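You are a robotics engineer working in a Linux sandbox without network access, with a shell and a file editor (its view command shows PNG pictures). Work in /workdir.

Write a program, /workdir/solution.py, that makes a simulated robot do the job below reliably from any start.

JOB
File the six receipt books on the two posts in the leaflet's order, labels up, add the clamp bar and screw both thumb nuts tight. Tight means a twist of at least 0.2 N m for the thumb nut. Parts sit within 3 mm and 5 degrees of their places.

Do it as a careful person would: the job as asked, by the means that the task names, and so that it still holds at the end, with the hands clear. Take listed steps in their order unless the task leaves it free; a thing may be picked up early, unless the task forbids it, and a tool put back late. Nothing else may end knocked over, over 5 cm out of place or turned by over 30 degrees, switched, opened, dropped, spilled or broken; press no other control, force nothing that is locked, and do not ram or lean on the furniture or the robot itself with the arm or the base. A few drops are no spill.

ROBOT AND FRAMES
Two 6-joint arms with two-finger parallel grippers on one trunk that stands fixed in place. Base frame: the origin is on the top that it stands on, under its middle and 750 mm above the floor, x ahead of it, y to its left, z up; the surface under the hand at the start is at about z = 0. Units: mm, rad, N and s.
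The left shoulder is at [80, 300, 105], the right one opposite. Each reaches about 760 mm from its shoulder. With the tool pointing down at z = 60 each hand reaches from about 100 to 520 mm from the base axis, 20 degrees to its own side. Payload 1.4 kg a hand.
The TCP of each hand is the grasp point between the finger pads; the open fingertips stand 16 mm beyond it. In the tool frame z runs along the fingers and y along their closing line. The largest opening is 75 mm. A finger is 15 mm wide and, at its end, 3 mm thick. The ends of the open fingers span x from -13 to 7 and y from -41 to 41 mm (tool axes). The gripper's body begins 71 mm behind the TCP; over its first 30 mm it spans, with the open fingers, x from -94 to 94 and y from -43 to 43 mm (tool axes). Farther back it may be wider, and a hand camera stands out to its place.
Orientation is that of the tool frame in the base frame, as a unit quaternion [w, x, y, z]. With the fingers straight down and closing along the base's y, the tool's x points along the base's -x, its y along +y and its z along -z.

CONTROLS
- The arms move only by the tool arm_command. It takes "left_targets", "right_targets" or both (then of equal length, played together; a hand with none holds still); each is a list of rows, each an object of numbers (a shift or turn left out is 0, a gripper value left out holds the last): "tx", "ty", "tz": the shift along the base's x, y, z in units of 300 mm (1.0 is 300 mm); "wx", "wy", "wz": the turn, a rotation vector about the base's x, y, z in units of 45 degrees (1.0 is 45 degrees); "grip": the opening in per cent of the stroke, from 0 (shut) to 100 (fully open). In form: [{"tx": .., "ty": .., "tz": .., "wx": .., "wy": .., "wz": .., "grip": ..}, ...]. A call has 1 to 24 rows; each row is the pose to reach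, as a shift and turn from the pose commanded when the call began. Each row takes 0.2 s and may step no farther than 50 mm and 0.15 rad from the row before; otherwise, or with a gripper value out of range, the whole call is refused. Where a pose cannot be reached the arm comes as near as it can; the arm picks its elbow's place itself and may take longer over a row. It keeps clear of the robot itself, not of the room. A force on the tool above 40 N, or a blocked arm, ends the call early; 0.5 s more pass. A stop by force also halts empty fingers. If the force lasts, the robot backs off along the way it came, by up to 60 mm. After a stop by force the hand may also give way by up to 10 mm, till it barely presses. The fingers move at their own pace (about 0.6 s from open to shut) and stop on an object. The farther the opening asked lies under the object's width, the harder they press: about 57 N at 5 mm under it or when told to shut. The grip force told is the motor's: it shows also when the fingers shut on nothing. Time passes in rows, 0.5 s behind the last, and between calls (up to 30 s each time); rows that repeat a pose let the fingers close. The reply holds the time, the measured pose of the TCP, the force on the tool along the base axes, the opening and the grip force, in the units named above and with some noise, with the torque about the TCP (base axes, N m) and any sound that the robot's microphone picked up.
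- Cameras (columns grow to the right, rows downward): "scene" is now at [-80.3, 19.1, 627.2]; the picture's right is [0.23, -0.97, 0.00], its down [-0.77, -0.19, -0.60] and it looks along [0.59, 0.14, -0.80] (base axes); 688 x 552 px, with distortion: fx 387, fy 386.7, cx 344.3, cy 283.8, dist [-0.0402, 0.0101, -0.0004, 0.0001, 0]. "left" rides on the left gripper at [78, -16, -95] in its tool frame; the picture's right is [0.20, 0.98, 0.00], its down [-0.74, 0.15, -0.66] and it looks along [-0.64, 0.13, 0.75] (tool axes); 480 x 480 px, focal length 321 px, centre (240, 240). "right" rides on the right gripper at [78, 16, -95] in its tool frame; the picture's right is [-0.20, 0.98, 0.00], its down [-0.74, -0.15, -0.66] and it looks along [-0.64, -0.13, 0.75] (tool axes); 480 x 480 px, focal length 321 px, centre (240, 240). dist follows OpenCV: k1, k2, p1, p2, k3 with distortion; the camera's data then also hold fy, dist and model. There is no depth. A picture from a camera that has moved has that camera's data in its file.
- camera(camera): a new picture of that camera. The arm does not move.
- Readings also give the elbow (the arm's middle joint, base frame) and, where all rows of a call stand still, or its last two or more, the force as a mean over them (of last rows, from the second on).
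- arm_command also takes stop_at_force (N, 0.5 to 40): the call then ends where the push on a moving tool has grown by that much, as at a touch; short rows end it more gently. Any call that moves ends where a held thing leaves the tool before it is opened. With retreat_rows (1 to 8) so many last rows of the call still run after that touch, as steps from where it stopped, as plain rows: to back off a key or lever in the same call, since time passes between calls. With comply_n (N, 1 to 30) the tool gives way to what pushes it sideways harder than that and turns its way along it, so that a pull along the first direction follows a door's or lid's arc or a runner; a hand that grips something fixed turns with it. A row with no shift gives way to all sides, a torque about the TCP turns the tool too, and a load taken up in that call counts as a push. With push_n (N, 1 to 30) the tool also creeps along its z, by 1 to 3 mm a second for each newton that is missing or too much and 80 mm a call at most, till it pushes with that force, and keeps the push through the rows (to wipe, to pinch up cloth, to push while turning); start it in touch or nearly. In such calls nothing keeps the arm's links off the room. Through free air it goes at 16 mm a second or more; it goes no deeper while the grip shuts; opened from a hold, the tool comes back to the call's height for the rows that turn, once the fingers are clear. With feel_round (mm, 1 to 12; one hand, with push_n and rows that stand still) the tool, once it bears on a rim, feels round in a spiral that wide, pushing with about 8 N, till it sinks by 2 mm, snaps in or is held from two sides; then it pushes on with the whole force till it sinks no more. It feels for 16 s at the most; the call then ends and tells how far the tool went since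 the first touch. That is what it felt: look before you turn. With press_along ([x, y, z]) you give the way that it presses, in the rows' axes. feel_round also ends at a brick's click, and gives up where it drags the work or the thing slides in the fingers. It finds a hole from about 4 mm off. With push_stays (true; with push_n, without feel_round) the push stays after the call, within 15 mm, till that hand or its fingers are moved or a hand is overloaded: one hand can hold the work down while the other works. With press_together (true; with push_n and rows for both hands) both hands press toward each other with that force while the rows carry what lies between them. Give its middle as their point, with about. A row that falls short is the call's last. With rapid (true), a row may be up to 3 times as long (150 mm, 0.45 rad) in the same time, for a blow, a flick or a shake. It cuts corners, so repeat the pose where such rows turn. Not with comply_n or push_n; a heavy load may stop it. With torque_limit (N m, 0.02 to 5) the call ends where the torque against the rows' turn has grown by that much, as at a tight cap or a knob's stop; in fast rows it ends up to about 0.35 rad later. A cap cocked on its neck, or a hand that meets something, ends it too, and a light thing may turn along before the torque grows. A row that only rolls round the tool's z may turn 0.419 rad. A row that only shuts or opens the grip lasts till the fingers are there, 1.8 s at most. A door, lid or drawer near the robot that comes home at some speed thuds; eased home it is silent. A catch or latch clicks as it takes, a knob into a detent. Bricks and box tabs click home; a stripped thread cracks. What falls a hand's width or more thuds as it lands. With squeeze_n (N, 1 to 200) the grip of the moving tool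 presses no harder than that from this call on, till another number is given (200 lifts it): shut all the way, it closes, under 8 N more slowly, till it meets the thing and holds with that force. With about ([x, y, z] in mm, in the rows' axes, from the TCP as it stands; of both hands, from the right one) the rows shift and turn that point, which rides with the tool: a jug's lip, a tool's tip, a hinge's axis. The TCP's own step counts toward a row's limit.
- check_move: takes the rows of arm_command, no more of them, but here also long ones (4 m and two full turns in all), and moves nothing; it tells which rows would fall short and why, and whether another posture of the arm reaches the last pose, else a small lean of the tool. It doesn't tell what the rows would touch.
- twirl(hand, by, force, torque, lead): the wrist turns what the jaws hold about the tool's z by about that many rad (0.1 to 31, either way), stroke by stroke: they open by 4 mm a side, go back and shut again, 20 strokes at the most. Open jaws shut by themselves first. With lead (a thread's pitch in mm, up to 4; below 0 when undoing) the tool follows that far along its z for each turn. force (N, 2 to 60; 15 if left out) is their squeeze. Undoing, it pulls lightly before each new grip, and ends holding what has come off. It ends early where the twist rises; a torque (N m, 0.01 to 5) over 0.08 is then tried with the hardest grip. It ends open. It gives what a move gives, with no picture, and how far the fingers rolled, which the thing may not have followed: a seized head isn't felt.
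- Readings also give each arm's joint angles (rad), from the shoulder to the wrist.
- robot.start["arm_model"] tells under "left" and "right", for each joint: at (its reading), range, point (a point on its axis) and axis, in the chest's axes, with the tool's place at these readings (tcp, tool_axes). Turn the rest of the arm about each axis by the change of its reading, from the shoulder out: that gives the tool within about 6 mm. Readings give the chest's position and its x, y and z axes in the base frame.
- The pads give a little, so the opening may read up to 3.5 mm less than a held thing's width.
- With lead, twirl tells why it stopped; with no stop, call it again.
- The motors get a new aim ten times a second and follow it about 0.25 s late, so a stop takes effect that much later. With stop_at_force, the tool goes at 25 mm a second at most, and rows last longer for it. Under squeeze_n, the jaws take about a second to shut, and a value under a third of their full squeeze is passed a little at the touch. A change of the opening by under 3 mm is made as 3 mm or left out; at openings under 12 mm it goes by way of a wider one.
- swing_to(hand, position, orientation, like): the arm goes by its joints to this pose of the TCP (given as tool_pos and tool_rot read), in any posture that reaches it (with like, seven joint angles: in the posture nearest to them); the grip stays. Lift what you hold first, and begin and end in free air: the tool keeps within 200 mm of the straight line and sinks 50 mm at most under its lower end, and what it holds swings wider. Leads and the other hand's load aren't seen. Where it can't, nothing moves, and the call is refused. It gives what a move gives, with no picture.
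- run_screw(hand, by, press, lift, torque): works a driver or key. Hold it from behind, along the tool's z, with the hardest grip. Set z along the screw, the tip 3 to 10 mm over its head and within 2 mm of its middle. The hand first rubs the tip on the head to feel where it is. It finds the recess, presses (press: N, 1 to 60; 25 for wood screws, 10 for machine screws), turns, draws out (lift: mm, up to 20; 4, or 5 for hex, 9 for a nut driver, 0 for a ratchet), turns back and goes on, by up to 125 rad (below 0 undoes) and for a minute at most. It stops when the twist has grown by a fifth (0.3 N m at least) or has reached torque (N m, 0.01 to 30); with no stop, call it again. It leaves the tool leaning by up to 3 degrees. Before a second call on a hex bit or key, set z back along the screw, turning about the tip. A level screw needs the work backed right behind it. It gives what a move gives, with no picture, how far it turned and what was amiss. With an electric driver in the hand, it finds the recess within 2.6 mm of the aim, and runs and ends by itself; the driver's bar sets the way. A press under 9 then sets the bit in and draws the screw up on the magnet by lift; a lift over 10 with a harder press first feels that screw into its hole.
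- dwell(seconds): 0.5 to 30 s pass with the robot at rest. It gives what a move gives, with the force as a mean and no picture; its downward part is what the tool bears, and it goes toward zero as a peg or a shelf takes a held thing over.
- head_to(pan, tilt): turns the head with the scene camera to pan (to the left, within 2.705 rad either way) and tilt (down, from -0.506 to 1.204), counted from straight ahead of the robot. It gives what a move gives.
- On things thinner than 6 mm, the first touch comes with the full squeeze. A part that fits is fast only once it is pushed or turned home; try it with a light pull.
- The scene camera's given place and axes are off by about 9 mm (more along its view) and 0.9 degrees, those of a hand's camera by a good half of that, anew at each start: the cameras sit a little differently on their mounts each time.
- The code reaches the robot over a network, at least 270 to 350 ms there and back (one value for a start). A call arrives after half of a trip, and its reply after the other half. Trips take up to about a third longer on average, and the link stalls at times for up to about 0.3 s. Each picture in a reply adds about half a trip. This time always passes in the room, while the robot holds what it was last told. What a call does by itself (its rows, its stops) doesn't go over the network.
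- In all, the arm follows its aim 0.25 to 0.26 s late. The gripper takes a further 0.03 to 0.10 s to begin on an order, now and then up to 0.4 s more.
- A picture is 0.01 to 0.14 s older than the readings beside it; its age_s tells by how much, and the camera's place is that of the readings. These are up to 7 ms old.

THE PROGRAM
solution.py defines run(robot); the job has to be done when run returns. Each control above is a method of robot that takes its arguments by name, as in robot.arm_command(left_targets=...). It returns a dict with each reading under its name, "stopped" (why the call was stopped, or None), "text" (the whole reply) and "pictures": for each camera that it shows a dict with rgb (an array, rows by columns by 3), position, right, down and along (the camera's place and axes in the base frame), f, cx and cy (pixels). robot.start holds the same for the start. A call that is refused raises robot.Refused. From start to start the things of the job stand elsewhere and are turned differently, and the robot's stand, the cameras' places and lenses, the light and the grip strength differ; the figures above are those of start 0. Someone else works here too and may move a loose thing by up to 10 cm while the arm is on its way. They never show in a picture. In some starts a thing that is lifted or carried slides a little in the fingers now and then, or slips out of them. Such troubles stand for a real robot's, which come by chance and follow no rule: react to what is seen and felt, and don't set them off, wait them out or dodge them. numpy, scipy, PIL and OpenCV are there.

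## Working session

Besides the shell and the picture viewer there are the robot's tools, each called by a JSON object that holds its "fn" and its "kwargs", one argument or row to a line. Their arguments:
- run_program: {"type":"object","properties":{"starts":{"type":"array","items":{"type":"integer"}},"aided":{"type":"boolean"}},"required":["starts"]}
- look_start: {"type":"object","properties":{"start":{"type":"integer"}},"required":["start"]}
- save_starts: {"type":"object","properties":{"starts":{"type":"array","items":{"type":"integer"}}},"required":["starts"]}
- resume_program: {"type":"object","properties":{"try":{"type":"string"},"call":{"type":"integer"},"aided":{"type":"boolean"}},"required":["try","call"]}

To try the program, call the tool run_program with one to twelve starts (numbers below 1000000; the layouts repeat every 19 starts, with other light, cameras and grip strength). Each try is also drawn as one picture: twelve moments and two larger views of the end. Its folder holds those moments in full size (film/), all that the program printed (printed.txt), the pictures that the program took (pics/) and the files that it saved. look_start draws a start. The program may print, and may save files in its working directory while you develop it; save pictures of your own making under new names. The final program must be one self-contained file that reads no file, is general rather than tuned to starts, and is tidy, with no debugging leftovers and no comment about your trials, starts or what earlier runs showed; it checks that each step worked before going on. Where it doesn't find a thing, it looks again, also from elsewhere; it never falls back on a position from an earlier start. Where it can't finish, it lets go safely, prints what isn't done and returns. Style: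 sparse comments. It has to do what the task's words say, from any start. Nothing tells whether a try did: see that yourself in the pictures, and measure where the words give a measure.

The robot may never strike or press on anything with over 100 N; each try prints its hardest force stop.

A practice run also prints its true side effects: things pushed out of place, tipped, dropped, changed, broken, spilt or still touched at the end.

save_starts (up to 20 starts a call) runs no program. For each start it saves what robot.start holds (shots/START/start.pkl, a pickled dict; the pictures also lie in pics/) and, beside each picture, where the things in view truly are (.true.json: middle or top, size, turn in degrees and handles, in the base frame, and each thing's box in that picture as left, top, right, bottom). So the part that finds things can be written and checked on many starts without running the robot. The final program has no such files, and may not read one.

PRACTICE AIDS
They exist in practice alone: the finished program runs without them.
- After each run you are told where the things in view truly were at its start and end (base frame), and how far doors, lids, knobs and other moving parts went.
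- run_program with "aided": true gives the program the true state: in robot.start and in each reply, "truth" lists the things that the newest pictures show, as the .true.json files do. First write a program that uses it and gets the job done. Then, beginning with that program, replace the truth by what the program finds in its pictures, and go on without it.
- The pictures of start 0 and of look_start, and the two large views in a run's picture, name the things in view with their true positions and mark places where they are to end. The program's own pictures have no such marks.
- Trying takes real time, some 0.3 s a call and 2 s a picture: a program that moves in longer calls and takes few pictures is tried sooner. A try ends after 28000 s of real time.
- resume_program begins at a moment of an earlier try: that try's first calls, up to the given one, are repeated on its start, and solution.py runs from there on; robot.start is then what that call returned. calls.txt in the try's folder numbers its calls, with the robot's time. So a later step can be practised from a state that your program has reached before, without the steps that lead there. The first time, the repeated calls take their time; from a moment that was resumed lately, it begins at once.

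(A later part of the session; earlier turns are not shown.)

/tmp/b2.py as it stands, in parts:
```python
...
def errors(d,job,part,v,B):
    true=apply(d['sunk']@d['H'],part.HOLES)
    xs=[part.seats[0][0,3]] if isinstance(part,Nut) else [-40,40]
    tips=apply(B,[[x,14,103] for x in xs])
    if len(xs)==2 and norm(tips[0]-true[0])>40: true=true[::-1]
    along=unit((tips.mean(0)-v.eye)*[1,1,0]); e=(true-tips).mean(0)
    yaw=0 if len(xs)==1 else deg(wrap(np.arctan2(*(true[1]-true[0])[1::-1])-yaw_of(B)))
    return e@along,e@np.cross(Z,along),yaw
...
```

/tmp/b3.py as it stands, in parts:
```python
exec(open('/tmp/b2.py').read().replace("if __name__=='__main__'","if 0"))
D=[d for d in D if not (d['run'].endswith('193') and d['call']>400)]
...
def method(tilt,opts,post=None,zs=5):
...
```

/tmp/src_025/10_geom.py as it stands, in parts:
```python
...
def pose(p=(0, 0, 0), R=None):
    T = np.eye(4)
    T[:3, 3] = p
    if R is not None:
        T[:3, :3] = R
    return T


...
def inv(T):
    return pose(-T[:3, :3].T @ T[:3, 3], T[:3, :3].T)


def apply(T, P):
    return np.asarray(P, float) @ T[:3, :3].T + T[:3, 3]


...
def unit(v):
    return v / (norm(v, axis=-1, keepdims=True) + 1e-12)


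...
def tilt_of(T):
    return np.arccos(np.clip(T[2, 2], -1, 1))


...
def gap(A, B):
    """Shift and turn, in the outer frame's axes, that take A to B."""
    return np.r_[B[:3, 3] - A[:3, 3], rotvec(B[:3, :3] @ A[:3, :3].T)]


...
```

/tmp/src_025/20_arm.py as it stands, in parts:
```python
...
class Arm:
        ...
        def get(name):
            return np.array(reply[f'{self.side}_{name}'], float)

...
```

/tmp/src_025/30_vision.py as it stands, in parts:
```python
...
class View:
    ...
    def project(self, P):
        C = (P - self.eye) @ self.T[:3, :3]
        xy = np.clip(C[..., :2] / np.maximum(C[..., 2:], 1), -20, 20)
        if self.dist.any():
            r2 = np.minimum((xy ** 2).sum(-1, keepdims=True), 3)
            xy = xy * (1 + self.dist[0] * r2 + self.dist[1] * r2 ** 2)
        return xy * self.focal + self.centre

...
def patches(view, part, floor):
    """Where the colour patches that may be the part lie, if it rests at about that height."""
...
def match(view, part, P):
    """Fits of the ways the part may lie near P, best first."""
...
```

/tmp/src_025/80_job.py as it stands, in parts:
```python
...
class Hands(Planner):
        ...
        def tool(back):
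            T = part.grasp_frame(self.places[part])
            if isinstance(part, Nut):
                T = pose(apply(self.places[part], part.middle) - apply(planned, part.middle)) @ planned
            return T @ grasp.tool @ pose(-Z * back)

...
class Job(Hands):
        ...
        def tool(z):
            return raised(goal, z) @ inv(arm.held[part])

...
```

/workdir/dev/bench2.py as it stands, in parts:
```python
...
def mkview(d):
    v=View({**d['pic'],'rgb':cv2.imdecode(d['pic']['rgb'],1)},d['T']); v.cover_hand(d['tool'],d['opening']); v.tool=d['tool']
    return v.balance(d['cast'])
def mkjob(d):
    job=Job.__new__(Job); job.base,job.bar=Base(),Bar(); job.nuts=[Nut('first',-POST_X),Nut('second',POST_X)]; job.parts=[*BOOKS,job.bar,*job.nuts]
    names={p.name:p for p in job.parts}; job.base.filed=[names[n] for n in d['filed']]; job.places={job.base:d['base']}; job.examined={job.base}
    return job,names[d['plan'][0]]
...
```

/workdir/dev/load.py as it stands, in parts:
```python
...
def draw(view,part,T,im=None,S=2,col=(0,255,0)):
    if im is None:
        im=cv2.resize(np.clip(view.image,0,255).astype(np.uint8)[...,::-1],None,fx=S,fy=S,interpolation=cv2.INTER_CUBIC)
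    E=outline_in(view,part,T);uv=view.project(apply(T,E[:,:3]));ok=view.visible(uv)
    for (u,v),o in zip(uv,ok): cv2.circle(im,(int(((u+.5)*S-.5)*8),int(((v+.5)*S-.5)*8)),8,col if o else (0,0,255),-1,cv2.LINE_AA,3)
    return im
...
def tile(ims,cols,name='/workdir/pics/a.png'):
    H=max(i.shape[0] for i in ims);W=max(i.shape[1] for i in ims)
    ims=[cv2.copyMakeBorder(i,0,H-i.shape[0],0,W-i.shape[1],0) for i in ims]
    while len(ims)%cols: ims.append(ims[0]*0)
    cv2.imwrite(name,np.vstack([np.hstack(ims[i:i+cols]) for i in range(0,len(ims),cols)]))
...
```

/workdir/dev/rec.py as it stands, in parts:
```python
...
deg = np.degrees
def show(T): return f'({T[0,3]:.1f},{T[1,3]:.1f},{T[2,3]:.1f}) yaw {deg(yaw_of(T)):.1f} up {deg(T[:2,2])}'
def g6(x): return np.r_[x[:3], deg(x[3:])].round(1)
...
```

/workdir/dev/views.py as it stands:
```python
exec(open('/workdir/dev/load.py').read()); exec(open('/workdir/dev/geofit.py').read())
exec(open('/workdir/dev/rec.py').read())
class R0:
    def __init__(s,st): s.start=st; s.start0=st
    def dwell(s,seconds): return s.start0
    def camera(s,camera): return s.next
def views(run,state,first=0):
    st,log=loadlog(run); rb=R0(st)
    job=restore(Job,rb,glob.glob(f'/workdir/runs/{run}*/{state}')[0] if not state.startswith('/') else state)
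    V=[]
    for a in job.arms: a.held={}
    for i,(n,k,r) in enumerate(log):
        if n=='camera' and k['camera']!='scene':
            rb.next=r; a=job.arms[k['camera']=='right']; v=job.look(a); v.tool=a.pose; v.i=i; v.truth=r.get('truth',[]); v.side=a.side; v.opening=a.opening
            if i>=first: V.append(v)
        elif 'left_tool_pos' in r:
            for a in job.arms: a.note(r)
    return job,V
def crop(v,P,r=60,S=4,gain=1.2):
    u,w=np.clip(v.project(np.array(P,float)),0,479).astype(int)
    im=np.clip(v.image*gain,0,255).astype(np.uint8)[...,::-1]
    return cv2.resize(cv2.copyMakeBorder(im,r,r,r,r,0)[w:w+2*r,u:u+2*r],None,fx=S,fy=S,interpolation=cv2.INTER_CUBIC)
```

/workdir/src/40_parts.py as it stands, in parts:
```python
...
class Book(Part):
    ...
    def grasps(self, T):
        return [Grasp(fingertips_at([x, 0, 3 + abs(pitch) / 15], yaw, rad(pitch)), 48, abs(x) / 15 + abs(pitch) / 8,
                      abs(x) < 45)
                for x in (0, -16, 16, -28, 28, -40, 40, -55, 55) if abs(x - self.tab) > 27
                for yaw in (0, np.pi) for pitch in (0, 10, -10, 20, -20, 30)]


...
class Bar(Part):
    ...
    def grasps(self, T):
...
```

```bash
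cd /workdir && cat > /tmp/b5.py <<'EOF'
exec(open('/tmp/b3.py').read().replace("if __name__=='__main__'","if 0"))
fn=method(0.4,(1,1,1,1),(0.8,0.8,0.5,0.1,0.1,0.6),3)
for d in D:
    if len(d['filed'])<6: continue
    job,part=mkjob(d); v=mkview(d['view']); v.solids={part:v.tool@d['H']}
    B=fn(job,v); _,p,z=d['plan']
    G=[g for g in part.grasps(np.eye(4)) if norm(g.tool[:3,3]-p)<0.3 and norm(g.tool[:3,2]-z)<0.03]
    H=d['H']; N=min((g.held for g in G),key=lambda N:norm(gap(N,H)[3:]))
    eye=apply(inv(v.tool),v.eye); mid=apply(H,part.middle); ray=unit(mid-eye); off=mid-apply(N,part.middle)
    out=[]
    for W in (None,[1,0,0],[1,0,1],[0,0,1]):
        s=0 if W is None else -(ray*W)@off/((ray*W)@ray)
        d2=dict(d,H=pose(ray*s)@H); out.append(errors(d2,job,part,v,B)[0])
    print(d['run'][-3:],d['call'],part.name[:6],d['pecks'],'off',off.round(1),'tilt',g6(gap(N,H))[3:5],'pitch',round(deg(np.arccos(-z[2]))),'along: vision,x,xz,z',np.round(out,1))
EOF
python3 /tmp/b5.py | grep -v "^19[0-9] [0-9]* [A-Za-z]* *[a-z]* [0-9]* \[\|^20[0-9] [0-9]* [A-Za-z]* *[a-z]* [0-9]* \["  | tail -40
```

```text
   Jan    11 median [0.54 0.44 0.09] p85 [1.68 0.92 0.14] max [2.34 1.   0.16] mean [-0.41 -0.03 -0.01]
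   books  55 median [0.48 0.43 0.11] p85 [1.15 1.05 0.28] max [2.82 2.1  0.78] mean [ 0.26 -0.36  0.07]
   bar    11 median [1.09 0.26 0.2 ] p85 [2.18 0.48 0.25] max [3.4  0.64 0.98] mean [0.93 0.01 0.06]
   nuts   31 median [2.6  0.36 0.  ] p85 [77.34 24.49  0.  ] max [87.73 27.27  0.  ] mean [-16.64   5.03   0.  ]
190 269 clamp  1 off [-1.   0.5 -0.2] tilt [ 3.9 -2.6] pitch 11 along: vision,x,xz,z [ 0.4 -0.8  0.1  0.5]
190 298 first  3 off [ 0.1 -0.2 -0.6] tilt [0.2 0.4] pitch 20 along: vision,x,xz,z [0.3 0.4 0.7 0.9]
190 394 second 2 off [ 0.4  0.3 -3.8] tilt [ 0.5 -0.3] pitch 30 along: vision,x,xz,z [-2.6 -1.9  0.5  1.7]
191 253 clamp  1 off [-1.1  0.7 -1.4] tilt [2.6 0.4] pitch 11 along: vision,x,xz,z [ 0.5 -0.9  0.8  1.7]
191 303 first  3 off [-1.1  0.5 -1.1] tilt [0.5 0.4] pitch 36 along: vision,x,xz,z [-2.1 -3.9 -1.9 -0.8]
191 386 second 4 off [ 0.1  0.4 -2.6] tilt [-0.3 -0.5] pitch 36 along: vision,x,xz,z [-1.8 -1.7  0.3  1.3]
192 280 clamp  1 off [0.7 0.5 1.3] tilt [ 1.1 -3. ] pitch 11 along: vision,x,xz,z [-0.4  0.4 -0.8 -1.4]
192 312 first  14 off [ 1.9 -0.2 -2.1] tilt [-0.4 -0.6] pitch 30 along: vision,x,xz,z [-2.9 -0.  -0.3 -0.4]
192 326 first  14 off [ 2.2 -0.3 -2.4] tilt [-0.1 -0.3] pitch 30 along: vision,x,xz,z [-2.5  0.9  0.6  0.4]
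192 341 first  14 off [ 1.8 -0.2 -2. ] tilt [-0.4 -0.6] pitch 30 along: vision,x,xz,z [-2.2  0.5  0.2  0.1]
192 423 second 7 off [ 4.3  0.2 -3.2] tilt [0.4 1.1] pitch 30 along: vision,x,xz,z [-4.8  1.9 -0.  -1.1]
192 436 second 7 off [ 4.4  0.1 -3.3] tilt [0.3 1.2] pitch 30 along: vision,x,xz,z [-4.6  2.2  0.3 -0.8]
193 303 clamp  1 off [ 0.7  0.4 -2.7] tilt [ 2.3 20.9] pitch 11 along: vision,x,xz,z [-0.6  0.2  1.2  1.7]
194 264 clamp  3 off [-1.3  0.6 -1. ] tilt [1.4 0.1] pitch 30 along: vision,x,xz,z [2.3 0.4 2.4 3.5]
194 295 first  11 off [-0.5 -0.2 -0.2] tilt [ 0.1 -0.7] pitch 20 along: vision,x,xz,z [2.4 1.8 2.3 2.6]
194 310 first  11 off [-0.5 -0.3 -0.1] tilt [ 0.4 -0.6] pitch 20 along: vision,x,xz,z [3.8 3.1 3.6 3.9]
194 325 first  11 off [ 0.9 -0.3 -0.3] tilt [ 0.5 -1.3] pitch 20 along: vision,x,xz,z [1.4 2.6 2.  1.7]
194 407 second 2 off [ 0.8  0.3 -5.2] tilt [ 0.5 -0.8] pitch 30 along: vision,x,xz,z [-2.9 -1.7  1.3  3. ]
196 222 clamp  2 off [-0.9  0.5 -3.8] tilt [0.  1.4] pitch 20 along: vision,x,xz,z [-1.2 -1.4 -1.  -0.8]
196 251 first  1 off [-0.5 -0.5  3.7] tilt [0.2 0.3] pitch 20 along: vision,x,xz,z [ 0.2 -0.5 -2.5 -3.6]
197 272 clamp  1 off [ 2.4 -0.6 -1.5] tilt [-1.5  0.7] pitch 30 along: vision,x,xz,z [-1.   2.7  1.4  0.7]
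197 299 first  2 off [-2.3  0.3 -1. ] tilt [0.2 0.4] pitch 36 along: vision,x,xz,z [-1.9 -5.5 -2.5 -0.6]
197 401 second 2 off [-1.1 -0.2 -2.1] tilt [0.5 0.1] pitch 20 along: vision,x,xz,z [-0.3 -1.8  0.6  2. ]
199 228 clamp  3 off [ 1.1  0.4 -0.2] tilt [1.9 0.5] pitch 11 along: vision,x,xz,z [0.9 2.2 1.4 1. ]
199 238 clamp  3 off [-0.3  0.9  1.9] tilt [ 2.1 -1.2] pitch 11 along: vision,x,xz,z [2.  1.7 0.9 0.5]
199 297 first  15 off [ 3.3 -0.4 -2.7] tilt [0.3 0.9] pitch 30 along: vision,x,xz,z [-3.1  2.2  0.6 -0.1]
199 312 first  15 off [ 2. -0. -1.] tilt [0.1 1.3] pitch 30 along: vision,x,xz,z [-1.6  1.6  0.2 -0.5]
199 327 first  15 off [ 3.6 -0.5 -3.2] tilt [0.3 2. ] pitch 30 along: vision,x,xz,z [-4.2  1.6  0.  -0.7]
199 337 first  15 off [ 1.3 -0.   0. ] tilt [0.5 1.4] pitch 30 along: vision,x,xz,z [-0.6  1.5  0.  -0.7]
205 254 clamp  2 off [0.3 0.8 0.5] tilt [ 1.9 -1.1] pitch 20 along: vision,x,xz,z [1.4 1.8 1.2 0.9]
205 303 first  1 off [ 0.4  0.5 -0.2] tilt [-0.5 -0.4] pitch 20 along: vision,x,xz,z [2.1 2.7 2.5 2.3]
205 484 second 1 off [-0.8  0.4  2.3] tilt [0.3 0.6] pitch 11 along: vision,x,xz,z [ 0.8 -0.2 -0.9 -1.2]
207 265 clamp  2 off [ 1.   0.5 -2.9] tilt [1.5 0.1] pitch 11 along: vision,x,xz,z [1.7 2.8 3.6 4. ]
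207 298 first  7 off [ 0.1  0.4 -1.8] tilt [-0.3 -0.9] pitch 20 along: vision,x,xz,z [0.5 0.7 1.8 2.3]
207 313 first  7 off [ 0.   0.4 -1.7] tilt [-0.1 -1.1] pitch 20 along: vision,x,xz,z [0.1 0.1 1.2 1.7]
207 426 second 3 off [-0.3  0.3  0.5] tilt [ 0.4 -0.5] pitch 11 along: vision,x,xz,z [-1.5 -1.8 -1.9 -1.9]
```

```bash
cd /workdir && grep -n -E "nut|hold|FAILED|refit|laid" runs/025_start196/debug.txt | sed -n '/thumb nut/,$p' | cut -c1-170 | head -70; grep -h -A4 "examine .* nut" runs/025*/debug.txt | grep -E "examine|^ +0\.[0-9]" | awk '/examine/{printf "\n"} !/examine/{printf "%s ",$1}' | tr '\n' '|' | cut -c1-2500
```

```text
14:  44   92.4 place first thumb nut (510.0,-240.0,4.1) yaw -2.7 up [2.64 0.95] False
15:  44   92.4 place second thumb nut (504.3,-277.6,7.4) yaw 99.3 up [42.28  6.6 ] False
17:  46   97.6    refit January book 0.96 243 [ 0.6 -0.8  1.6  0.   0.6 -0.3]
18:  48   99.5    refit January book 0.97 242 [ 0.2  0.7 -0.4 -0.1 -0.2  0.1]
21:  55  113.0    hold 0.9 210 [ 0.4 -0.4  0.3  0.6 -0.3 -0.3] 47.5 33.8
23:  58  121.8    hold 0.87 211 [-0.  -0.  -0.   0.1  0.   0. ] 47.5 34.0
28:  61  130.9    hold 0.87 211 [-0.  -0.  -0.   0.2 -0.  -0. ] 47.5 34.3
34:  69  152.0    refit February book 1.0 214 [-1.4 -1.7 -1.3  0.4  0.2 -0.2]
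35:  71  153.9    refit February book 0.97 217 [-0.5 -0.7  0.3 -0.5 -0.   0. ]
38:  77  163.4    hold 0.92 160 [-1.1  0.7 -1.6 -0.1  0.1  1. ] 48.0 38.4
40:  81  178.0    hold 0.97 159 [-0.   0.  -0.1 -0.   0.1 -0.1] 47.9 38.3
44:  86  193.2    hold 0.95 159 [ 0.  -0.1  0.   0.4 -0.1  0. ] 47.9 38.3
50:  92  205.5    refit March book 0.98 229 [0.4 1.2 1.5 1.6 0.9 0.2]
51:  94  207.5    refit March book 0.97 238 [ 0.3 -0.3  0.2 -0.2 -0.   0. ]
54: 101  220.8    hold 0.94 178 [-0.4 -2.3  0.1  2.1  1.3  0.8] 52.5 37.9
56: 104  228.4    hold 0.9 178 [-0.  -0.1 -0.   0.6  0.2  0.2] 52.5 37.8
60: 109  243.5    hold 0.89 179 [ 0.4 -0.  -0.   0.  -0.3  0.1] 52.5 38.2
66: 117  264.0    refit April book 0.96 242 [ 0.3  0.4  1.8 -0.3  1.   0.1]
67: 119  266.0    refit April book 0.01 242 [ 3.6  0.5  0.   0.   0.  -0.7]
68: 119  266.0 FAILED April book it is not where it was
75: 130  288.1    refit April book 0.96 242 [ 0.3  0.8  1.1 -0.5  1.   0. ]
76: 132  290.1    refit April book 0.9 242 [-0.1 -0.7 -0.3 -0.2  0.1 -0.3]
79: 139  304.3    hold 0.83 209 [ 1.2 -0.3 -0.5  0.8 -0.4 -0.7] 47.5 34.5
81: 142  312.7    hold 0.88 209 [-0.2 -0.   0.1  0.1 -0.  -0.1] 47.5 34.0
85: 147  327.6    hold 0.9 209 [ 0.1 -0.1 -0.2  0.4  0.  -0. ] 47.5 34.3
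91: 155  347.7    refit May book 0.99 214 [-0.7 -1.7 -2.3  0.7  0.5 -0.1]
92: 157  349.7    refit May book 0.97 217 [-0.1 -0.2  1.1 -0.8 -0.4  0. ]
95: 163  360.5    hold 0.87 166 [-0.9  0.5 -1.6  0.3  0.5 -0.2] 47.9 34.2
97: 167  375.0    hold 0.88 166 [ 0.  -0.  -0.1 -0.   0.2 -0. ] 47.9 33.9
102: 173  395.6    hold 0.9 166 [-0.  -0.   0.1  0.2 -0.3  0.1] 47.9 34.3
108: 181  417.1    refit June book 0.95 243 [ 0.3 -1.   1.5 -0.1  0.6 -0.3]
109: 183  419.1    refit June book 0.92 243 [-0.1 -0.4 -0.6 -0.3  0.  -0. ]
112: 190  433.2    hold 0.85 209 [ 0.1 -0.4  0.3  0.5 -0.5  0. ] 47.5 34.0
114: 193  441.6    hold 0.81 212 [-0.2  0.1  0.4 -0.4 -0.2  0.2] 47.5 34.2
118: 197  454.0    hold 0.79 209 [ 0.2 -0.1 -0.6  0.5  0.2 -0.2] 47.5 33.8
129: 209  484.6    refit clamp bar 0.83 154 [-2.   0.1 -2.1  0.8 -1.  -0. ]
130: 211  486.5    refit clamp bar 0.84 154 [-0.5 -2.3  0.3  0.   0.1 -0.2]
133: 218  499.7    hold 0.75 75 [-1.   0.5 -3.3  1.   1.2 -0.3] 12.5 30.7
135: 222  514.3    hold 0.75 75 [ 0.4 -0.1 -0.4 -0.9  0.2 -0.2] 12.5 30.5
140: 227  531.9    hold 0.76 75 [-0.1 -0.2 -0.1  1.6  0.3  0.7] 12.5 30.7
145: 237  557.3    examine first thumb nut [ 510.45 -239.88   14.  ] 
150: 237  557.3 first thumb nut (515.8,-240.7,-0.2) yaw 0.3 up [ 0.41 -0.12] right 1.7 [-2.74 -4.74 22.54] [ 0.17  0.3  -0.94] direct
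151: 239  563.4    refit first thumb nut 0.88 69 [-0.5 -1.8  0.3 -0.8 -0.3  0. ]
152: 241  565.3    refit first thumb nut 0.88 69 [-0.3  2.4 -0.1  0.4  0.1 -0. ]
155: 248  578.3    hold 0.82 42 [-1.9 -0.3  5.3 -0.2 -0.5  0.1] 23.9 57.6
157: 251  587.5    hold 0.74 42 [ 1.4 -0.2 -1.6  0.4  0.8 -0.1] 23.9 58.0
161: 256  601.8    hold 0.71 42 [-1.8  0.1  2.2 -0.1 -0.8  0. ] 23.9 58.4
165: 257  605.9    nut turned (-36.7,14.4,94.4) yaw -60.1 up [-0.79 -0.77] [ 2.5  1.2 -0.1]
167: 260  608.6 screw first thumb nut 4.841513576837775 right [ 0.57  0.   -0.82] 119.99999999999999
170: 262  613.0    nut seen 0.78 [-0.2  0.   4.5 -0.4 -0.3  0. ]
194: 323  827.6    nut seen 0.73 [-0.1  0.1 -0.2  0.  -0.1 -0. ]
195: 323  827.6 CHECKPOINT 323 first thumb nut
196: 327  836.7    examine second thumb nut [ 511.67 -276.5    14.  ] 
201: 334  856.9    examine second thumb nut [400   0  12]
202: 338  865.9    examine second thumb nut [330.   0.  12.]
203: 340  869.9    examine second thumb nut [480.   0.  12.]
204: 347  891.8    examine second thumb nut [ 330. -150.   12.]
205: 352  907.0    examine second thumb nut [330. 150.  12.]
206: 359  926.3    examine second thumb nut [ 480. -150.   12.] 
211: 366  946.0    examine second thumb nut [480. 150.  12.]
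212: 370  955.0    examine second thumb nut [180.   0.  12.]
213: 377  975.0    examine second thumb nut [ 180. -150.   12.]
214: 381  987.3    examine second thumb nut [180. 150.  12.]
215: 386 1003.1    examine second thumb nut [ 330. -300.   12.]
216: 391 1015.9    examine second thumb nut [330. 300.  12.]
217: 396 1031.6    examine second thumb nut [ 480. -300.   12.] 
222: 398 1038.6 second thumb nut (508.4,-276.4,2.4) yaw 101.3 up [42.97  6.06] right 7.2 [-9.84  0.   15.64] [ 0.87 -0.   -0.5 ] RELAY
223: 400 1044.3    refit second thumb nut 0.65 66 [ 3.3 -1.6 -4.9 -0.8  2.2  0.5]
224: 402 1046.5    refit second thumb nut 0.72 48 [-3.1  0.6  5.8  0.4 -3.5  0.3]
227: 409 1059.3    hold 0.79 24 [-1.1 -0.3 -1.1  0.5 -4.  -0.8] 23.9 57.8
|0.83 0.82 0.82 0.54 |0.73 0.46 0.44 0.44 |0.89 0.86 0.86 0.53 |0.90 0.90 0.89 0.89 |0.85 0.85 0.70 0.69 |0.86 0.86 0.86 0.56 |0.88 0.88 0.86 0.85 |0.83 0.82 0.82 0.81 |0.88 0.88 0.87 0.87 |0.85 0.85 0.85 0.84 |0.86 0.85 0.85 0.84 |0.85 0.85 0.83 0.83 |0.79 0.79 0.78 0.78 |0.88 0.87 0.87 0.53 |0.82 0.79 0.77 0.76 |0.77 0.77 0.76 0.76 |0.56 0.56 0.48 0.41 ||||||0.32 0.30 0.29 0.26 |||||||0.66 0.63 0.56 0.44 |0.87 0.87 0.87 0.86 |0.82 0.82 0.81 0.81 |0.83 0.82 0.81 0.81 |0.84 0.84 0.82 0.82 |0.84 0.84 0.84 0.51 |0.81 0.80 0.80 0.53 |0.86 0.86 0.46 0.45 |0.87 0.87 0.86 0.86 |0.73 0.72 0.45 0.38 |0.49 0.39 0.36 0.28 |0.46 0.44 0.43 0.41 ||0.78 0.40 0.38 0.38 |0.75 0.74 0.73 0.72 |0.87 0.86 0.86 0.85 |0.69 0.51 0.34 0.30 |0.49 0.49 0.48 0.47 |0.89 0.88 0.88 0.88 |0.79 0.78 0.64 0.63 |0.81 0.78 0.78 0.77 |0.87 0.87 0.87 0.86 |0.76 0.75 0.64 0.61 |0.87 0.86 0.86 0.86 
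```

```bash
cd /workdir && sed -n '196,400p' runs/025_start196/debug.txt | grep -v "examine\|^ *0\.[0-9][0-9] " | cut -c1-170 | head -60; grep -h "hold 0\.[0-6]" runs/025*/debug.txt | cut -c1-100; grep -h "refit .*nut 0\.[0-6]" runs/025*/debug.txt | cut -c1-100
```

```text
 398 1038.6 second thumb nut (508.4,-276.4,2.4) yaw 101.3 up [42.97  6.06] right 7.2 [-9.84  0.   15.64] [ 0.87 -0.   -0.5 ] RELAY
 400 1044.3    refit second thumb nut 0.65 66 [ 3.3 -1.6 -4.9 -0.8  2.2  0.5]
 402 1046.5    refit second thumb nut 0.72 48 [-3.1  0.6  5.8  0.4 -3.5  0.3]
 406 1056.4    at grasp [ 0.4 -0.   1.7  0.2 -0.2  0. ]
 407 1057.7    opening 23.9 57.9
 409 1059.3    hold 0.79 24 [-1.1 -0.3 -1.1  0.5 -4.  -0.8] 23.9 57.8
 413 1071.9    laid (236.9,-60.0,1.6) yaw 0.7 up [17.88  0.08] [ 1.2  1.2  2.   0.1 -0.4  0.2] [-3.7 -1.4  9.5]
 419 1083.9 second thumb nut (234.9,-59.2,2.0) yaw -7.1 up [ 0.39 -0.14] right 3.0 [-9.4   0.   21.24] [ 0.59  0.   -0.81] direct
 421 1087.4    refit second thumb nut 0.92 73 [0.6 0.1 1.5 0.2 0.1 0. ]
 423 1089.3    refit second thumb nut 0.94 75 [-0.9 -0.4  0.1  0.3  0.2 -0. ]
 427 1099.0    at grasp [ 0.2 -0.6  0.3 -0.1 -0.2  0. ]
 428 1100.3    opening 24.1 57.8
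 429 1102.1 FAILED second thumb nut stopped in row 4 (right hand): the held thing left the tool; the commanded pose is now the measured one
 440 1126.0 second thumb nut (218.0,-100.5,-3.0) yaw -8.7 up [0.98 0.02] right 3.0 [-9.4   0.   21.24] [ 0.59  0.   -0.81] direct
 442 1129.5    refit second thumb nut 0.71 73 [ 1.1 -0.2  1.3 -0.2 -0.5  0. ]
 444 1131.4    refit second thumb nut 0.6 76 [ 1.  -0.8 -0.9  0.6  0.3 -0. ]
 448 1141.8    at grasp [ 0.6 -1.  -0.8 -0.3 -0.3  0.1]
 449 1143.0    opening 22.5 57.9
 451 1144.7    hold 0.52 45 [-0.8 -1.1  2.   1.2 -0.3 -0.9] 22.5 58.2
 451 1144.7 FAILED second thumb nut it slipped
 460 1168.4    laid (240.0,-60.0,0.0) yaw 0.0 up [0. 0.] [ 0.5  2.1 -2.   0.4 -0.3  0.3] [-0.4  0.7  6.4]
 462 1171.5 second thumb nut (240.6,-57.7,0.0) yaw 0.3 up [-0. -0.] right 3.0 [-9.4   0.   21.24] [ 0.59  0.   -0.81] direct
 464 1173.8    refit second thumb nut 0.73 73 [ 0.3  0.4 -2.  -0.2  0.6  0. ]
 466 1175.6    refit second thumb nut 0.6 74 [-2.5 -1.   1.5 -0.7 -1.9  0. ]
 469 1182.3    at grasp [-0.   0.8  0.7  0.1  0.2  0.1]
 470 1183.6    opening 22.4 57.8
 472 1185.3    hold 0.5 39 [ -0.1   0.8  -5.1   0.7 -10.8  -0.3] 22.4 57.6
 472 1185.3 FAILED second thumb nut it slipped
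 482 1211.2    laid (240.0,-60.0,0.0) yaw 0.0 up [0. 0.] [ 1.3  1.8 -1.4  0.2  0.   0.3] [-0.8  0.6  3. ]
 484 1213.9 second thumb nut (241.2,-58.2,0.0) yaw 0.3 up [ 0. -0.] right 3.0 [-9.4   0.   21.24] [ 0.59  0.   -0.81] direct
 486 1215.7    refit second thumb nut 0.74 73 [ 2.6  0.4 -1.8 -0.2  0.5  0. ]
 488 1217.5    refit second thumb nut 0.64 74 [ 0.5 -0.9 -0.2 -0.5 -0.1  0. ]
 492 1227.9    at grasp [-0.9 -0.5 -0.6 -0.3  0.4  0.1]
 493 1229.2    opening 22.4 58.0
 495 1230.9    hold 0.55 40 [ 1.6  1.4 -5.  -0.5 -9.4  0.3] 22.4 58.4
 495 1230.9 FAILED second thumb nut it slipped
 505 1256.5    laid (240.0,-60.0,0.0) yaw 0.0 up [0. 0.] [ 0.6  2.5 -1.6  0.2 -0.4  0.4] [-1.3 -4.4 -0.1]
 507 1259.3 second thumb nut (240.7,-57.5,0.0) yaw 0.4 up [-0. -0.] right 3.0 [-9.4   0.   21.24] [ 0.59  0.   -0.81] direct
 509 1261.6    refit second thumb nut 0.72 73 [-0.7 -0.2 -1.7 -0.2  0.7  0. ]
 511 1263.5    refit second thumb nut 0.61 75 [ 0.6 -1.  -0.6 -0.4 -0.1  0. ]
 515 1273.9    at grasp [-1.3 -1.3 -0.8 -0.6  0.4  0.1]
 516 1275.2    opening 22.4 57.8
 518 1276.9    hold 0.47 46 [ 1.4 -0.2  0.1  0.3  0.3 -0.3] 22.4 58.2
 518 1276.9 FAILED second thumb nut it slipped
 528 1302.3    laid (240.0,-60.0,0.0) yaw 0.0 up [0. 0.] [ 0.3  2.6 -1.2  0.3 -0.5  0.1] [1.8 5.3 3.2]
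 530 1305.5 second thumb nut (240.4,-57.4,0.0) yaw 0.1 up [-0. -0.] right 3.0 [-9.4   0.   21.24] [ 0.59  0.   -0.81] direct
 532 1307.8    refit second thumb nut 0.72 73 [-1.9  0.  -1.8 -0.1  0.9  0. ]
 534 1309.8    refit second thumb nut 0.64 74 [-0.9 -1.   0.9 -1.  -1.6  0. ]
 538 1320.2    at grasp [-0.2 -0.7  0.5 -0.1  0.2 -0.2]
 539 1321.4    opening 22.4 58.5
 541 1323.2    hold 0.51 39 [ 0.9  0.7 -4.6  0.3 -9.1 -0.2] 22.4 58.1
 541 1323.2 FAILED second thumb nut it slipped
 551 1348.7    laid (240.0,-60.0,0.0) yaw 0.0 up [0. 0.] [ 0.2  1.4 -1.3 -0.2 -0.5  0.1] [-0.2  0.2  3.6]
 553 1351.3 second thumb nut (240.3,-58.7,0.0) yaw 0.1 up [-0.  0.] right 3.0 [-9.4   0.   21.24] [ 0.59  0.   -0.81] direct
 555 1353.7    refit second thumb nut 0.72 73 [ 1.5 -0.4 -2.2 -0.1  0.5  0. ]
 557 1355.6    refit second thumb nut 0.64 74 [ 0.2 -1.2 -0.1 -0.7 -0.   0. ]
 560 1362.2    at grasp [ 0.2 -0.4 -0.9 -0.2 -0.  -0.5]
 561 1363.5    opening 22.4 58.2
 563 1365.2    hold 0.51 41 [ 1.4  0.3 -4.7  0.2 -8.7 -0.1] 22.4 58.0
 563 1365.2 FAILED second thumb nut it slipped
 266  520.5    hold 0.67 77 [-2.3 -0.   0.8  3.4 -2.6 -0.3] 12.3 37.5
 273  539.7    hold 0.67 78 [-1.2  0.1  1.   4.8 -0.2 -0.5] 12.3 37.5
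 277  606.2    hold 0.68 70 [-0.7  1.   2.2 -0.5 -3.3 -0.1] 12.2 36.1
 280  615.7    hold 0.68 69 [ 0.8 -0.7 -0.9  1.5  0.4 -0.2] 12.2 36.4
 285  630.4    hold 0.67 70 [-0.5  0.5  0.6 -1.4 -0.9  0.3] 12.2 36.5
 419 1036.6    hold 0.69 45 [ 4.5  0.  -3.3  0.4  1.1 -0.2] 22.5 50.8
 345  778.3    hold 0.64 52 [-1.5 -0.9  1.8  1.4 -0.2 -0.9] 23.9 57.8
 353  809.9    hold 0.62 53 [ 0.3 -0.2 -0.4  1.   0.2 -0.6] 23.8 57.9
 396  923.9    hold 0.62 38 [ 0.   0.1  0.1 -0.3  0.2 -0. ] 22.4 58.2
 401  939.6    hold 0.53 38 [ 0.1  0.3 -0.1 -0.7  0.1 -0. ] 22.4 57.8
 271  653.8    hold 0.67 60 [ 1.1  0.4 -1.5 -2.2  0.4 -0.1] 12.5 32.7
 407 1065.3    hold 0.63 42 [ 2.3  0.3 -2.8  0.3  0.6 -0.2] 24.3 54.9
 451 1144.7    hold 0.52 45 [-0.8 -1.1  2.   1.2 -0.3 -0.9] 22.5 58.2
 472 1185.3    hold 0.5 39 [ -0.1   0.8  -5.1   0.7 -10.8  -0.3] 22.4 57.6
 495 1230.9    hold 0.55 40 [ 1.6  1.4 -5.  -0.5 -9.4  0.3] 22.4 58.4
 518 1276.9    hold 0.47 46 [ 1.4 -0.2  0.1  0.3  0.3 -0.3] 22.4 58.2
 541 1323.2    hold 0.51 39 [ 0.9  0.7 -4.6  0.3 -9.1 -0.2] 22.4 58.1
 563 1365.2    hold 0.51 41 [ 1.4  0.3 -4.7  0.2 -8.7 -0.1] 22.4 58.0
  77  167.6    hold 0.3 224 [-0.3 -1.1 13.5  0.5 13.7 -0.6] 48.6 1.0
 272  610.1    hold 0.68 67 [ 2.5  0.2 -0.1 -0.4  1.   1.2] 12.4 35.8
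 228  488.3    hold 0.62 73 [ 1.2 -0.5 -1.5  0.   0.6 -0.3] 12.2 37.5
 235  505.5    hold 0.69 71 [-2.9  0.8  3.6  2.7 -5.2  0.7] 12.2 37.0
 238  511.4    hold 0.67 73 [-1.2  0.4  1.7 -4.5 -1.   1.1] 12.2 37.1
 267  581.9    hold 0.1 45 [ -0.4   9.5  -2.6  -2.  -20.    0.9] 24.5 0.1
 265  589.0    hold 0.69 70 [ 0.4 -0.1 -0.3 -1.3 -0.3  0.3] 12.6 32.8
 400  989.1    hold 0.63 51 [-0.1 -0.1 -1.7  0.2 -0.6  0.6] 22.7 55.0
 271  612.9    refit first thumb nut 0.68 76 [-0.5 -0.3  0.  -0.4  0.2  0. ]
 400 1044.3    refit second thumb nut 0.65 66 [ 3.3 -1.6 -4.9 -0.8  2.2  0.5]
 444 1131.4    refit second thumb nut 0.6 76 [ 1.  -0.8 -0.9  0.6  0.3 -0. ]
 466 1175.6    refit second thumb nut 0.6 74 [-2.5 -1.   1.5 -0.7 -1.9  0. ]
 488 1217.5    refit second thumb nut 0.64 74 [ 0.5 -0.9 -0.2 -0.5 -0.1  0. ]
 511 1263.5    refit second thumb nut 0.61 75 [ 0.6 -1.  -0.6 -0.4 -0.1  0. ]
 534 1309.8    refit second thumb nut 0.64 74 [-0.9 -1.   0.9 -1.  -1.6  0. ]
 557 1355.6    refit second thumb nut 0.64 74 [ 0.2 -1.2 -0.1 -0.7 -0.   0. ]
 289  645.0    refit first thumb nut 0.69 76 [-2.2 -0.3  0.5  0.4  0.2 -0. ]
 402  972.5    refit first thumb nut 0.6 69 [-1.  -0.2 -0.3 -0.8  0.4  0. ]
 412  993.8    refit first thumb nut 0.64 69 [-1.5  0.4  0.7 -0.1  0.4  0. ]
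 414  995.5    refit first thumb nut 0.62 68 [ 0.6 -0.6  0.3 -0.2  0.5  0. ]
 437 1043.6    refit first thumb nut 0.61 69 [ 1.1 -1.  -0.4  0.2 -0.5  0. ]
 483 1147.9    refit first thumb nut 0.6 69 [-2.   0.9  0.5  0.4 -0.3  0. ]
 485 1149.8    refit first thumb nut 0.65 69 [ 0.9 -0.9 -0.6 -0.5  0.6 -0. ]
 508 1196.9    refit first thumb nut 0.63 69 [-1.5  0.8  0.4 -0.5  0.2 -0. ]
 510 1198.7    refit first thumb nut 0.6 69 [ 1.2 -0.8  0.   0.4 -0.1 -0. ]
 382  919.8    refit second thumb nut 0.62 77 [-0.1 -1.   2.  -0.4 -2.   0.5]
```

```bash
cd /workdir && cat > /tmp/v30.py <<'EOF'
exec(open('/workdir/dev/views.py').read())
ims=[]
for run,state,calls in (('025_start196','state_323.pkl',(423,444,451,466,472)),('025_start193',None,(345,396,402,414,485))):
    state=state or sorted(glob.glob(f'/workdir/runs/{run}/state_*.pkl'))[-1]
    job,V=views(run,state,min(calls)-2)
    for v in V:
        if v.i+1 in calls:
            ts=[t for t in v.truth if 'nut' in t['name']]
            t=min(ts,key=lambda t:norm(np.array(t['centre'])-v.tool[:3,3]))
            print(run,v.i+1,t['centre'],t['tilt'],t.get('foot_top_z'))
            ims.append(crop(v,t['centre'],60,3))
tile(ims,5)
EOF
python3 /tmp/v30.py
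```

```text
025_start196 423 [234.0, -59.0, 8.0] 0 [0.0, 15.0]
025_start196 444 [218.0, -100.0, 8.0] 180 [0.0, 15.0]
025_start196 451 [216.0, -104.0, 35.0] 179 [28.0, 43.0]Traceback (most recent call last):
  File "/tmp/v30.py", line 9, in <module>
    t=min(ts,key=lambda t:norm(np.array(t['centre'])-v.tool[:3,3]))
ValueError: min() iterable argument is empty
```

View /workdir/pics/a.png

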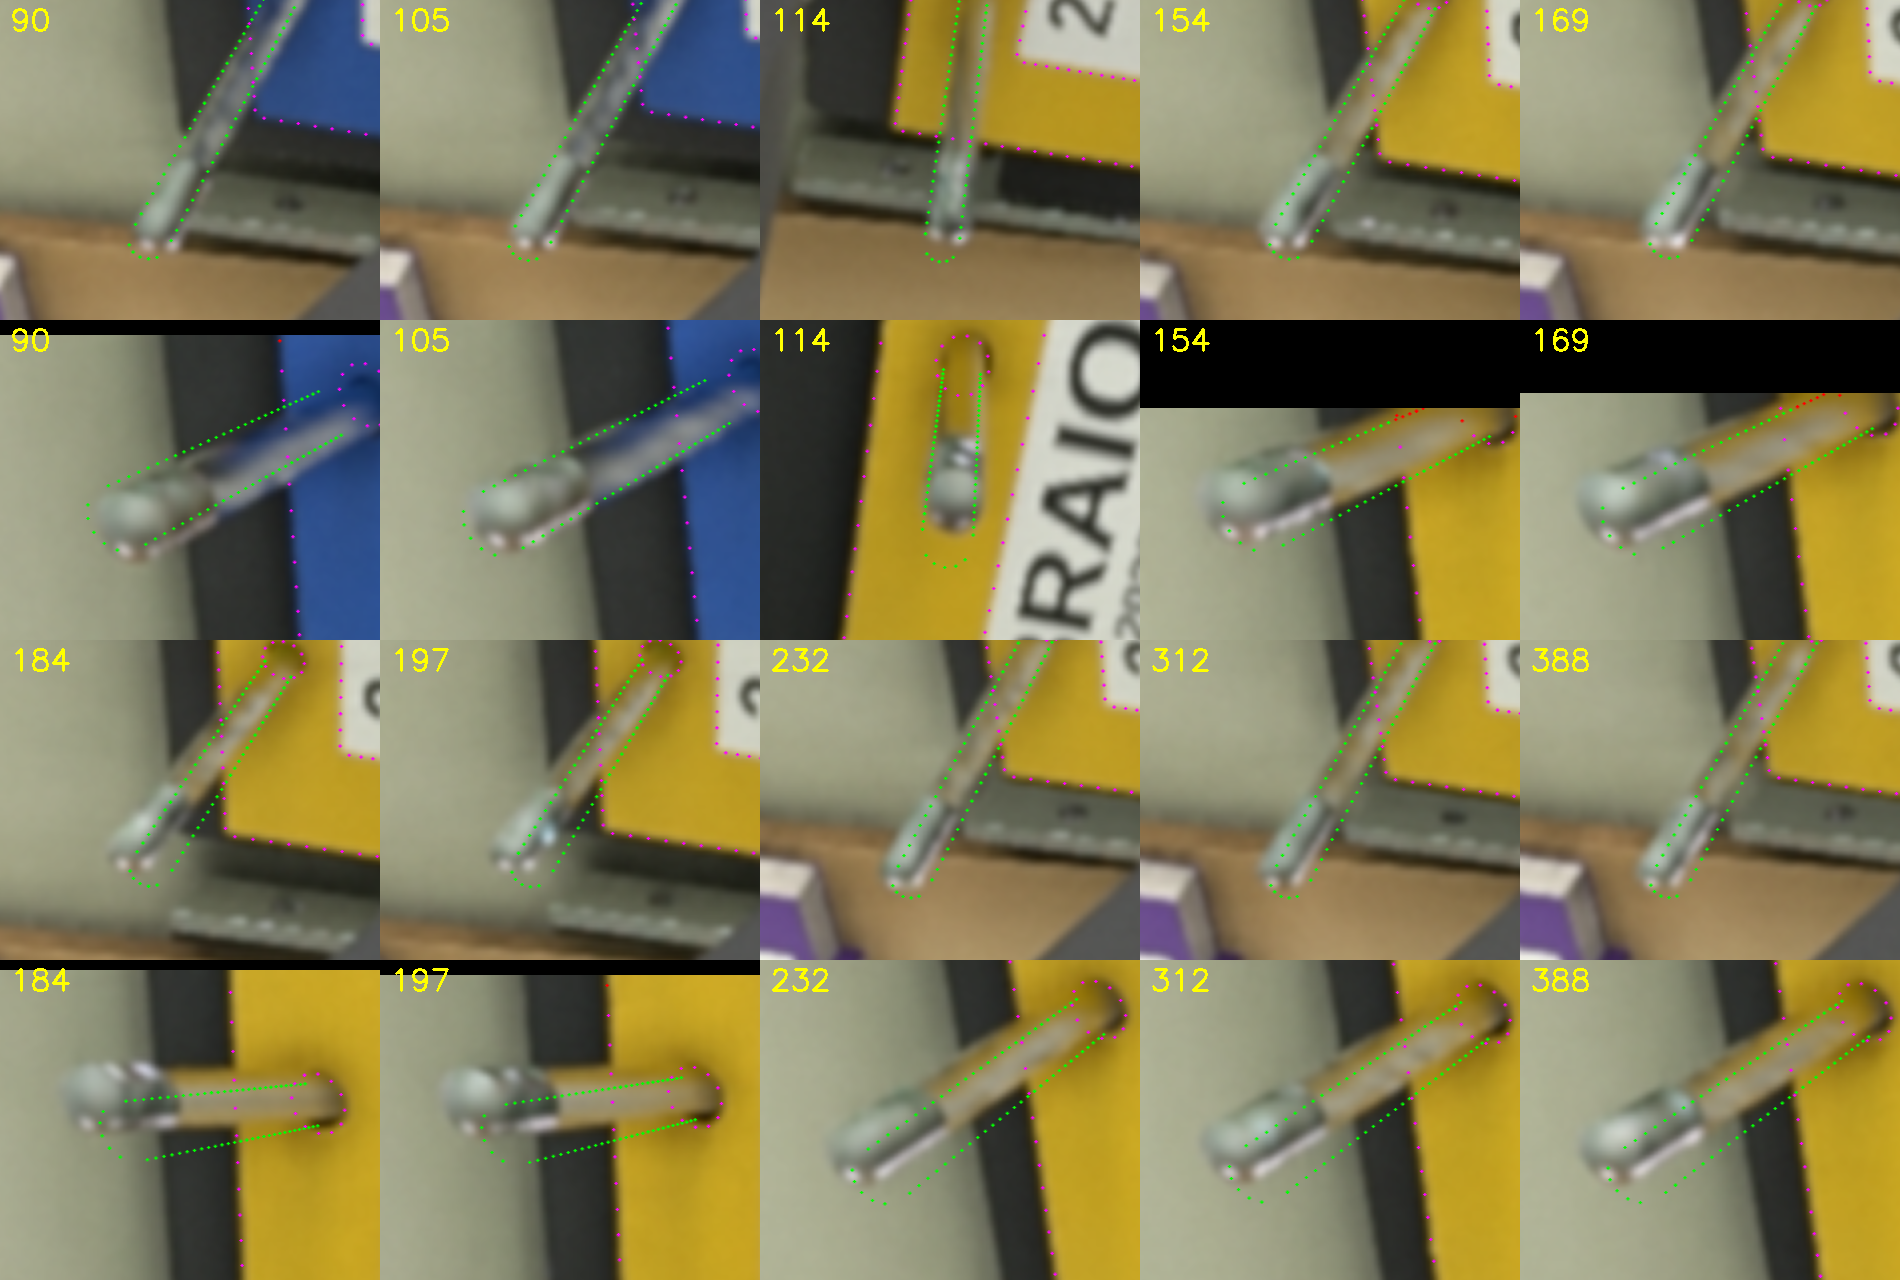

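```bash
cd /workdir && cat > /tmp/v30.py <<'EOF'
exec(open('/workdir/dev/views.py').read())
ims=[]
for run,state,calls in (('025_start196','state_323.pkl',(421,423,434,436,438,440,442,444,451)),('025_start193',None,(337,345,353,385,387,389,396,402,412,414))):
    state=state or sorted(glob.glob(f'/workdir/runs/{run}/state_*.pkl'))[-1]
    job,V=views(run,state,min(calls)-2)
    for v in V:
        if v.i+1 in calls:
            ts=[t for t in v.truth if 'nut' in t['name']]
            if not ts: continue
            t=min(ts,key=lambda t:norm(np.array(t['centre'])-v.tool[:3,3]))
            print(run,v.i+1,t['centre'],t['tilt'],t.get('foot_top_z'))
            ims.append(cv2.putText(crop(v,t['centre'],50,3),f'{v.i+1} {t["tilt"]}',(5,20),0,0.7,(0,255,255),2))
tile(ims,6)
EOF
python3 /tmp/v30.py
```

```text
025_start196 421 [234.0, -59.0, 8.0] 0 [0.0, 15.0]
025_start196 423 [234.0, -59.0, 8.0] 0 [0.0, 15.0]
025_start196 438 [218.0, -100.0, 8.0] 180 [0.0, 15.0]
025_start196 440 [218.0, -100.0, 8.0] 180 [0.0, 15.0]
025_start196 442 [218.0, -100.0, 8.0] 180 [0.0, 15.0]
025_start196 444 [218.0, -100.0, 8.0] 180 [0.0, 15.0]
025_start196 451 [216.0, -104.0, 35.0] 179 [28.0, 43.0]
025_start193 345 [387.0, 119.0, 123.0] 0 [115.0, 130.0]
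025_start193 353 [395.0, 113.0, 104.0] 0 [96.0, 111.0]
025_start193 396 [347.0, 161.0, 118.0] 0 [110.0, 125.0]
025_start193 414 [241.0, 57.0, 8.0] 0 [0.0, 15.0]
```

View /workdir/pics/a.png

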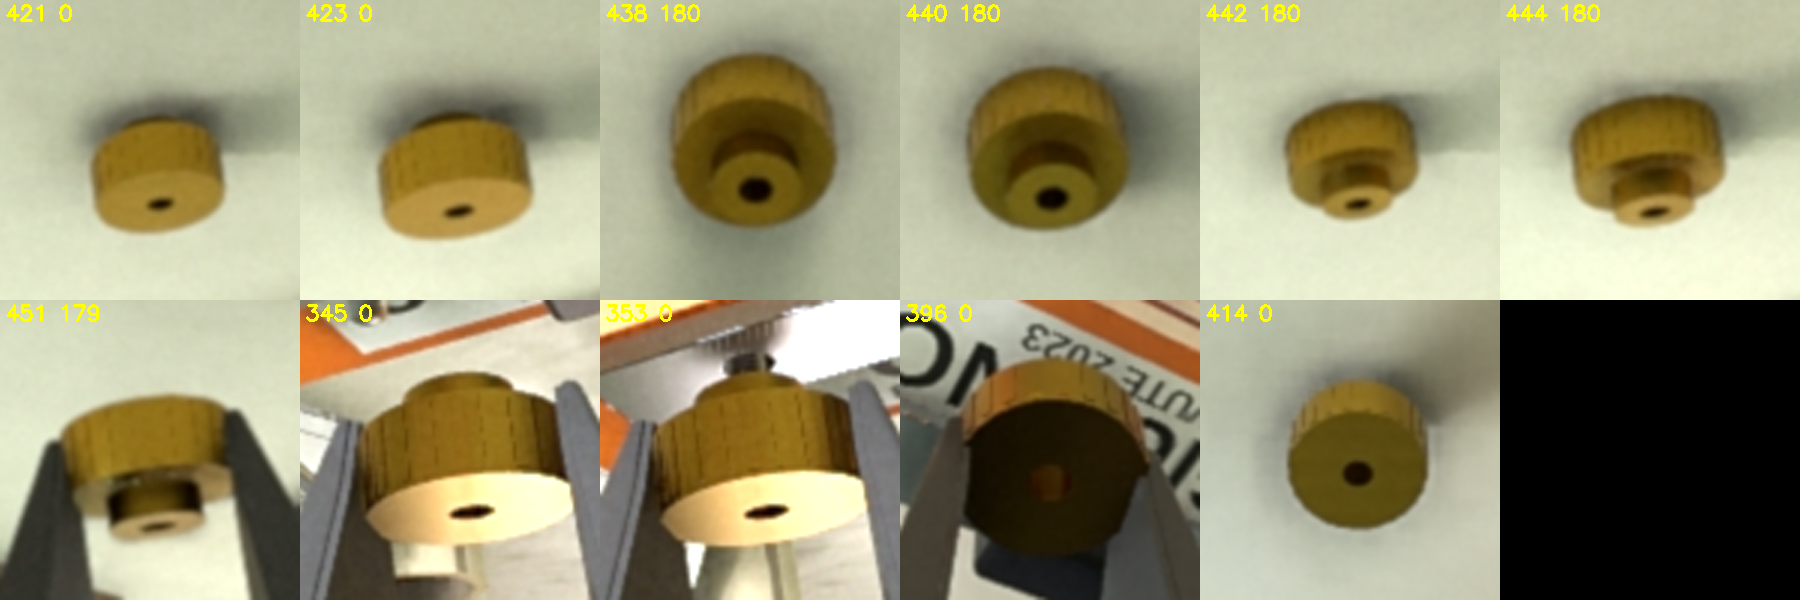

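```bash
cd /workdir && sed -n '/FAILED second thumb nut stopped/,+7p' runs/025_start196/debug.txt | cut -c1-150; cat > /tmp/v31.py <<'EOF'
exec(open('/workdir/dev/views.py').read())
job,V=views('025_start196','state_323.pkl',430)
V=[v for v in V if v.i+1 in (438,440,442,444)]
nut=job.nuts[1]; ims=[]
for v in V:
    P=np.array([218,-100,0.])
    P=min(patches(v,nut,0),key=lambda Q:norm(Q-P))
    fits=match(v,nut,P)
    print(v.i+1,[(round(f.score,2),f.count,show(f.T),round(deg(tilt_of(f.T)))) for f in fits[:6]])
    for f in (next(f for f in fits if tilt_of(f.T)<0.3),next(f for f in fits if tilt_of(f.T)>2.8)):
        im=draw(v,nut,f.T,S=4); u,w=(v.project(apply(f.T,nut.middle))*4).astype(int); ims.append(im[w-170:w+170,u-170:u+170])
tile(ims,4)
EOF
python3 /tmp/v31.py
```

```text
 429 1102.1 FAILED second thumb nut stopped in row 4 (right hand): the held thing left the tool; the commanded pose is now the measured one
 440 1126.0    examine second thumb nut [ 213.87 -100.06   11.52] 
        0.82 (218.0,-100.5,-3.0) yaw -8.7 up [0.98 0.02] 
        0.82 (218.1,-100.5,-3.1) yaw 3.9 up [ 0.99 -0.07] 
        0.81 (218.1,-100.4,-3.1) yaw 5.1 up [ 0.97 -0.08] 
        0.81 (218.1,-100.5,-3.0) yaw 6.0 up [ 0.94 -0.13]
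 440 1126.0 second thumb nut (218.0,-100.5,-3.0) yaw -8.7 up [0.98 0.02] right 3.0 [-9.4   0.   21.24] [ 0.59  0.   -0.81] direct
 442 1129.5    refit second thumb nut 0.71 73 [ 1.1 -0.2  1.3 -0.2 -0.5  0. ]
438 [(np.float32(0.8), 68, '(217.5,-102.9,-0.1) yaw -13.7 up [ 1.1  -0.67]', 1), (np.float32(0.8), 69, '(217.6,-100.0,-3.5) yaw -1.1 up [ 0.9  -0.06]', 1), (np.float32(0.74), 85, '(217.9,-99.5,15.7) yaw 4.3 up [-0.93 -0.06]', 179), (np.float32(0.71), 53, '(216.9,-94.7,2.1) yaw 3.9 up [  2.99 -41.73]', 47), (np.float32(0.58), 70, '(217.7,-109.1,15.3) yaw -178.7 up [-0.94 42.74]', 132), (np.float32(0.55), 85, '(211.3,-104.7,13.4) yaw 122.9 up [36.33 23.54]', 131)]
440 [(np.float32(0.8), 69, '(219.0,-100.7,-3.3) yaw -2.6 up [ 0.83 -0.02]', 1), (np.float32(0.78), 69, '(218.1,-100.8,-2.3) yaw 4.6 up [0.94 0.09]', 1), (np.float32(0.71), 85, '(219.3,-100.7,16.6) yaw 2.8 up [-0.81  0.01]', 179), (np.float32(0.67), 53, '(224.3,-99.5,2.7) yaw -83.3 up [-42.68  -5.38]', 49), (np.float32(0.61), 69, '(217.0,-102.8,-1.3) yaw 160.9 up [ 3.04 10.09]', 11), (np.float32(0.55), 68, '(210.8,-100.5,14.7) yaw 85.2 up [41.93 -3.47]', 133)]
442 [(np.float32(0.89), 85, '(219.7,-100.7,17.9) yaw 3.0 up [-0.05 -0.33]', 180), (np.float32(0.76), 73, '(218.3,-100.6,-1.2) yaw 0.8 up [0.27 0.41]', 0), (np.float32(0.69), 73, '(221.2,-101.1,-2.9) yaw -3.4 up [ 0.25 -0.24]', 0), (np.float32(0.58), 74, '(223.1,-101.4,15.3) yaw -101.6 up [-45.67   9.75]', 125), (np.float32(0.57), 85, '(207.5,-98.5,3.4) yaw 80.9 up [45.26 -7.62]', 53), (np.float32(0.56), 74, '(222.8,-101.3,15.4) yaw -102.5 up [-45.37   9.53]', 126)]
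444 [(np.float32(0.59), 74, '(225.1,-102.7,14.4) yaw -102.1 up [-42.76   9.  ]', 130), (np.float32(0.58), 85, '(210.5,-99.7,1.0) yaw 78.9 up [41.86 -8.36]', 48), (np.float32(0.57), 75, '(221.7,-101.9,-3.3) yaw 1.8 up [ 0.89 -0.49]', 1), (np.float32(0.56), 73, '(215.7,-100.6,0.7) yaw -2.7 up [-3.07  0.19]', 3), (np.float32(0.47), 77, '(219.8,-98.9,-0.3) yaw -3.3 up [ -2.3  -16.21]', 17), (np.float32(0.45), 74, '(221.5,-104.9,-1.1) yaw 179.8 up [ 0.03 18.04]', 18)]
```

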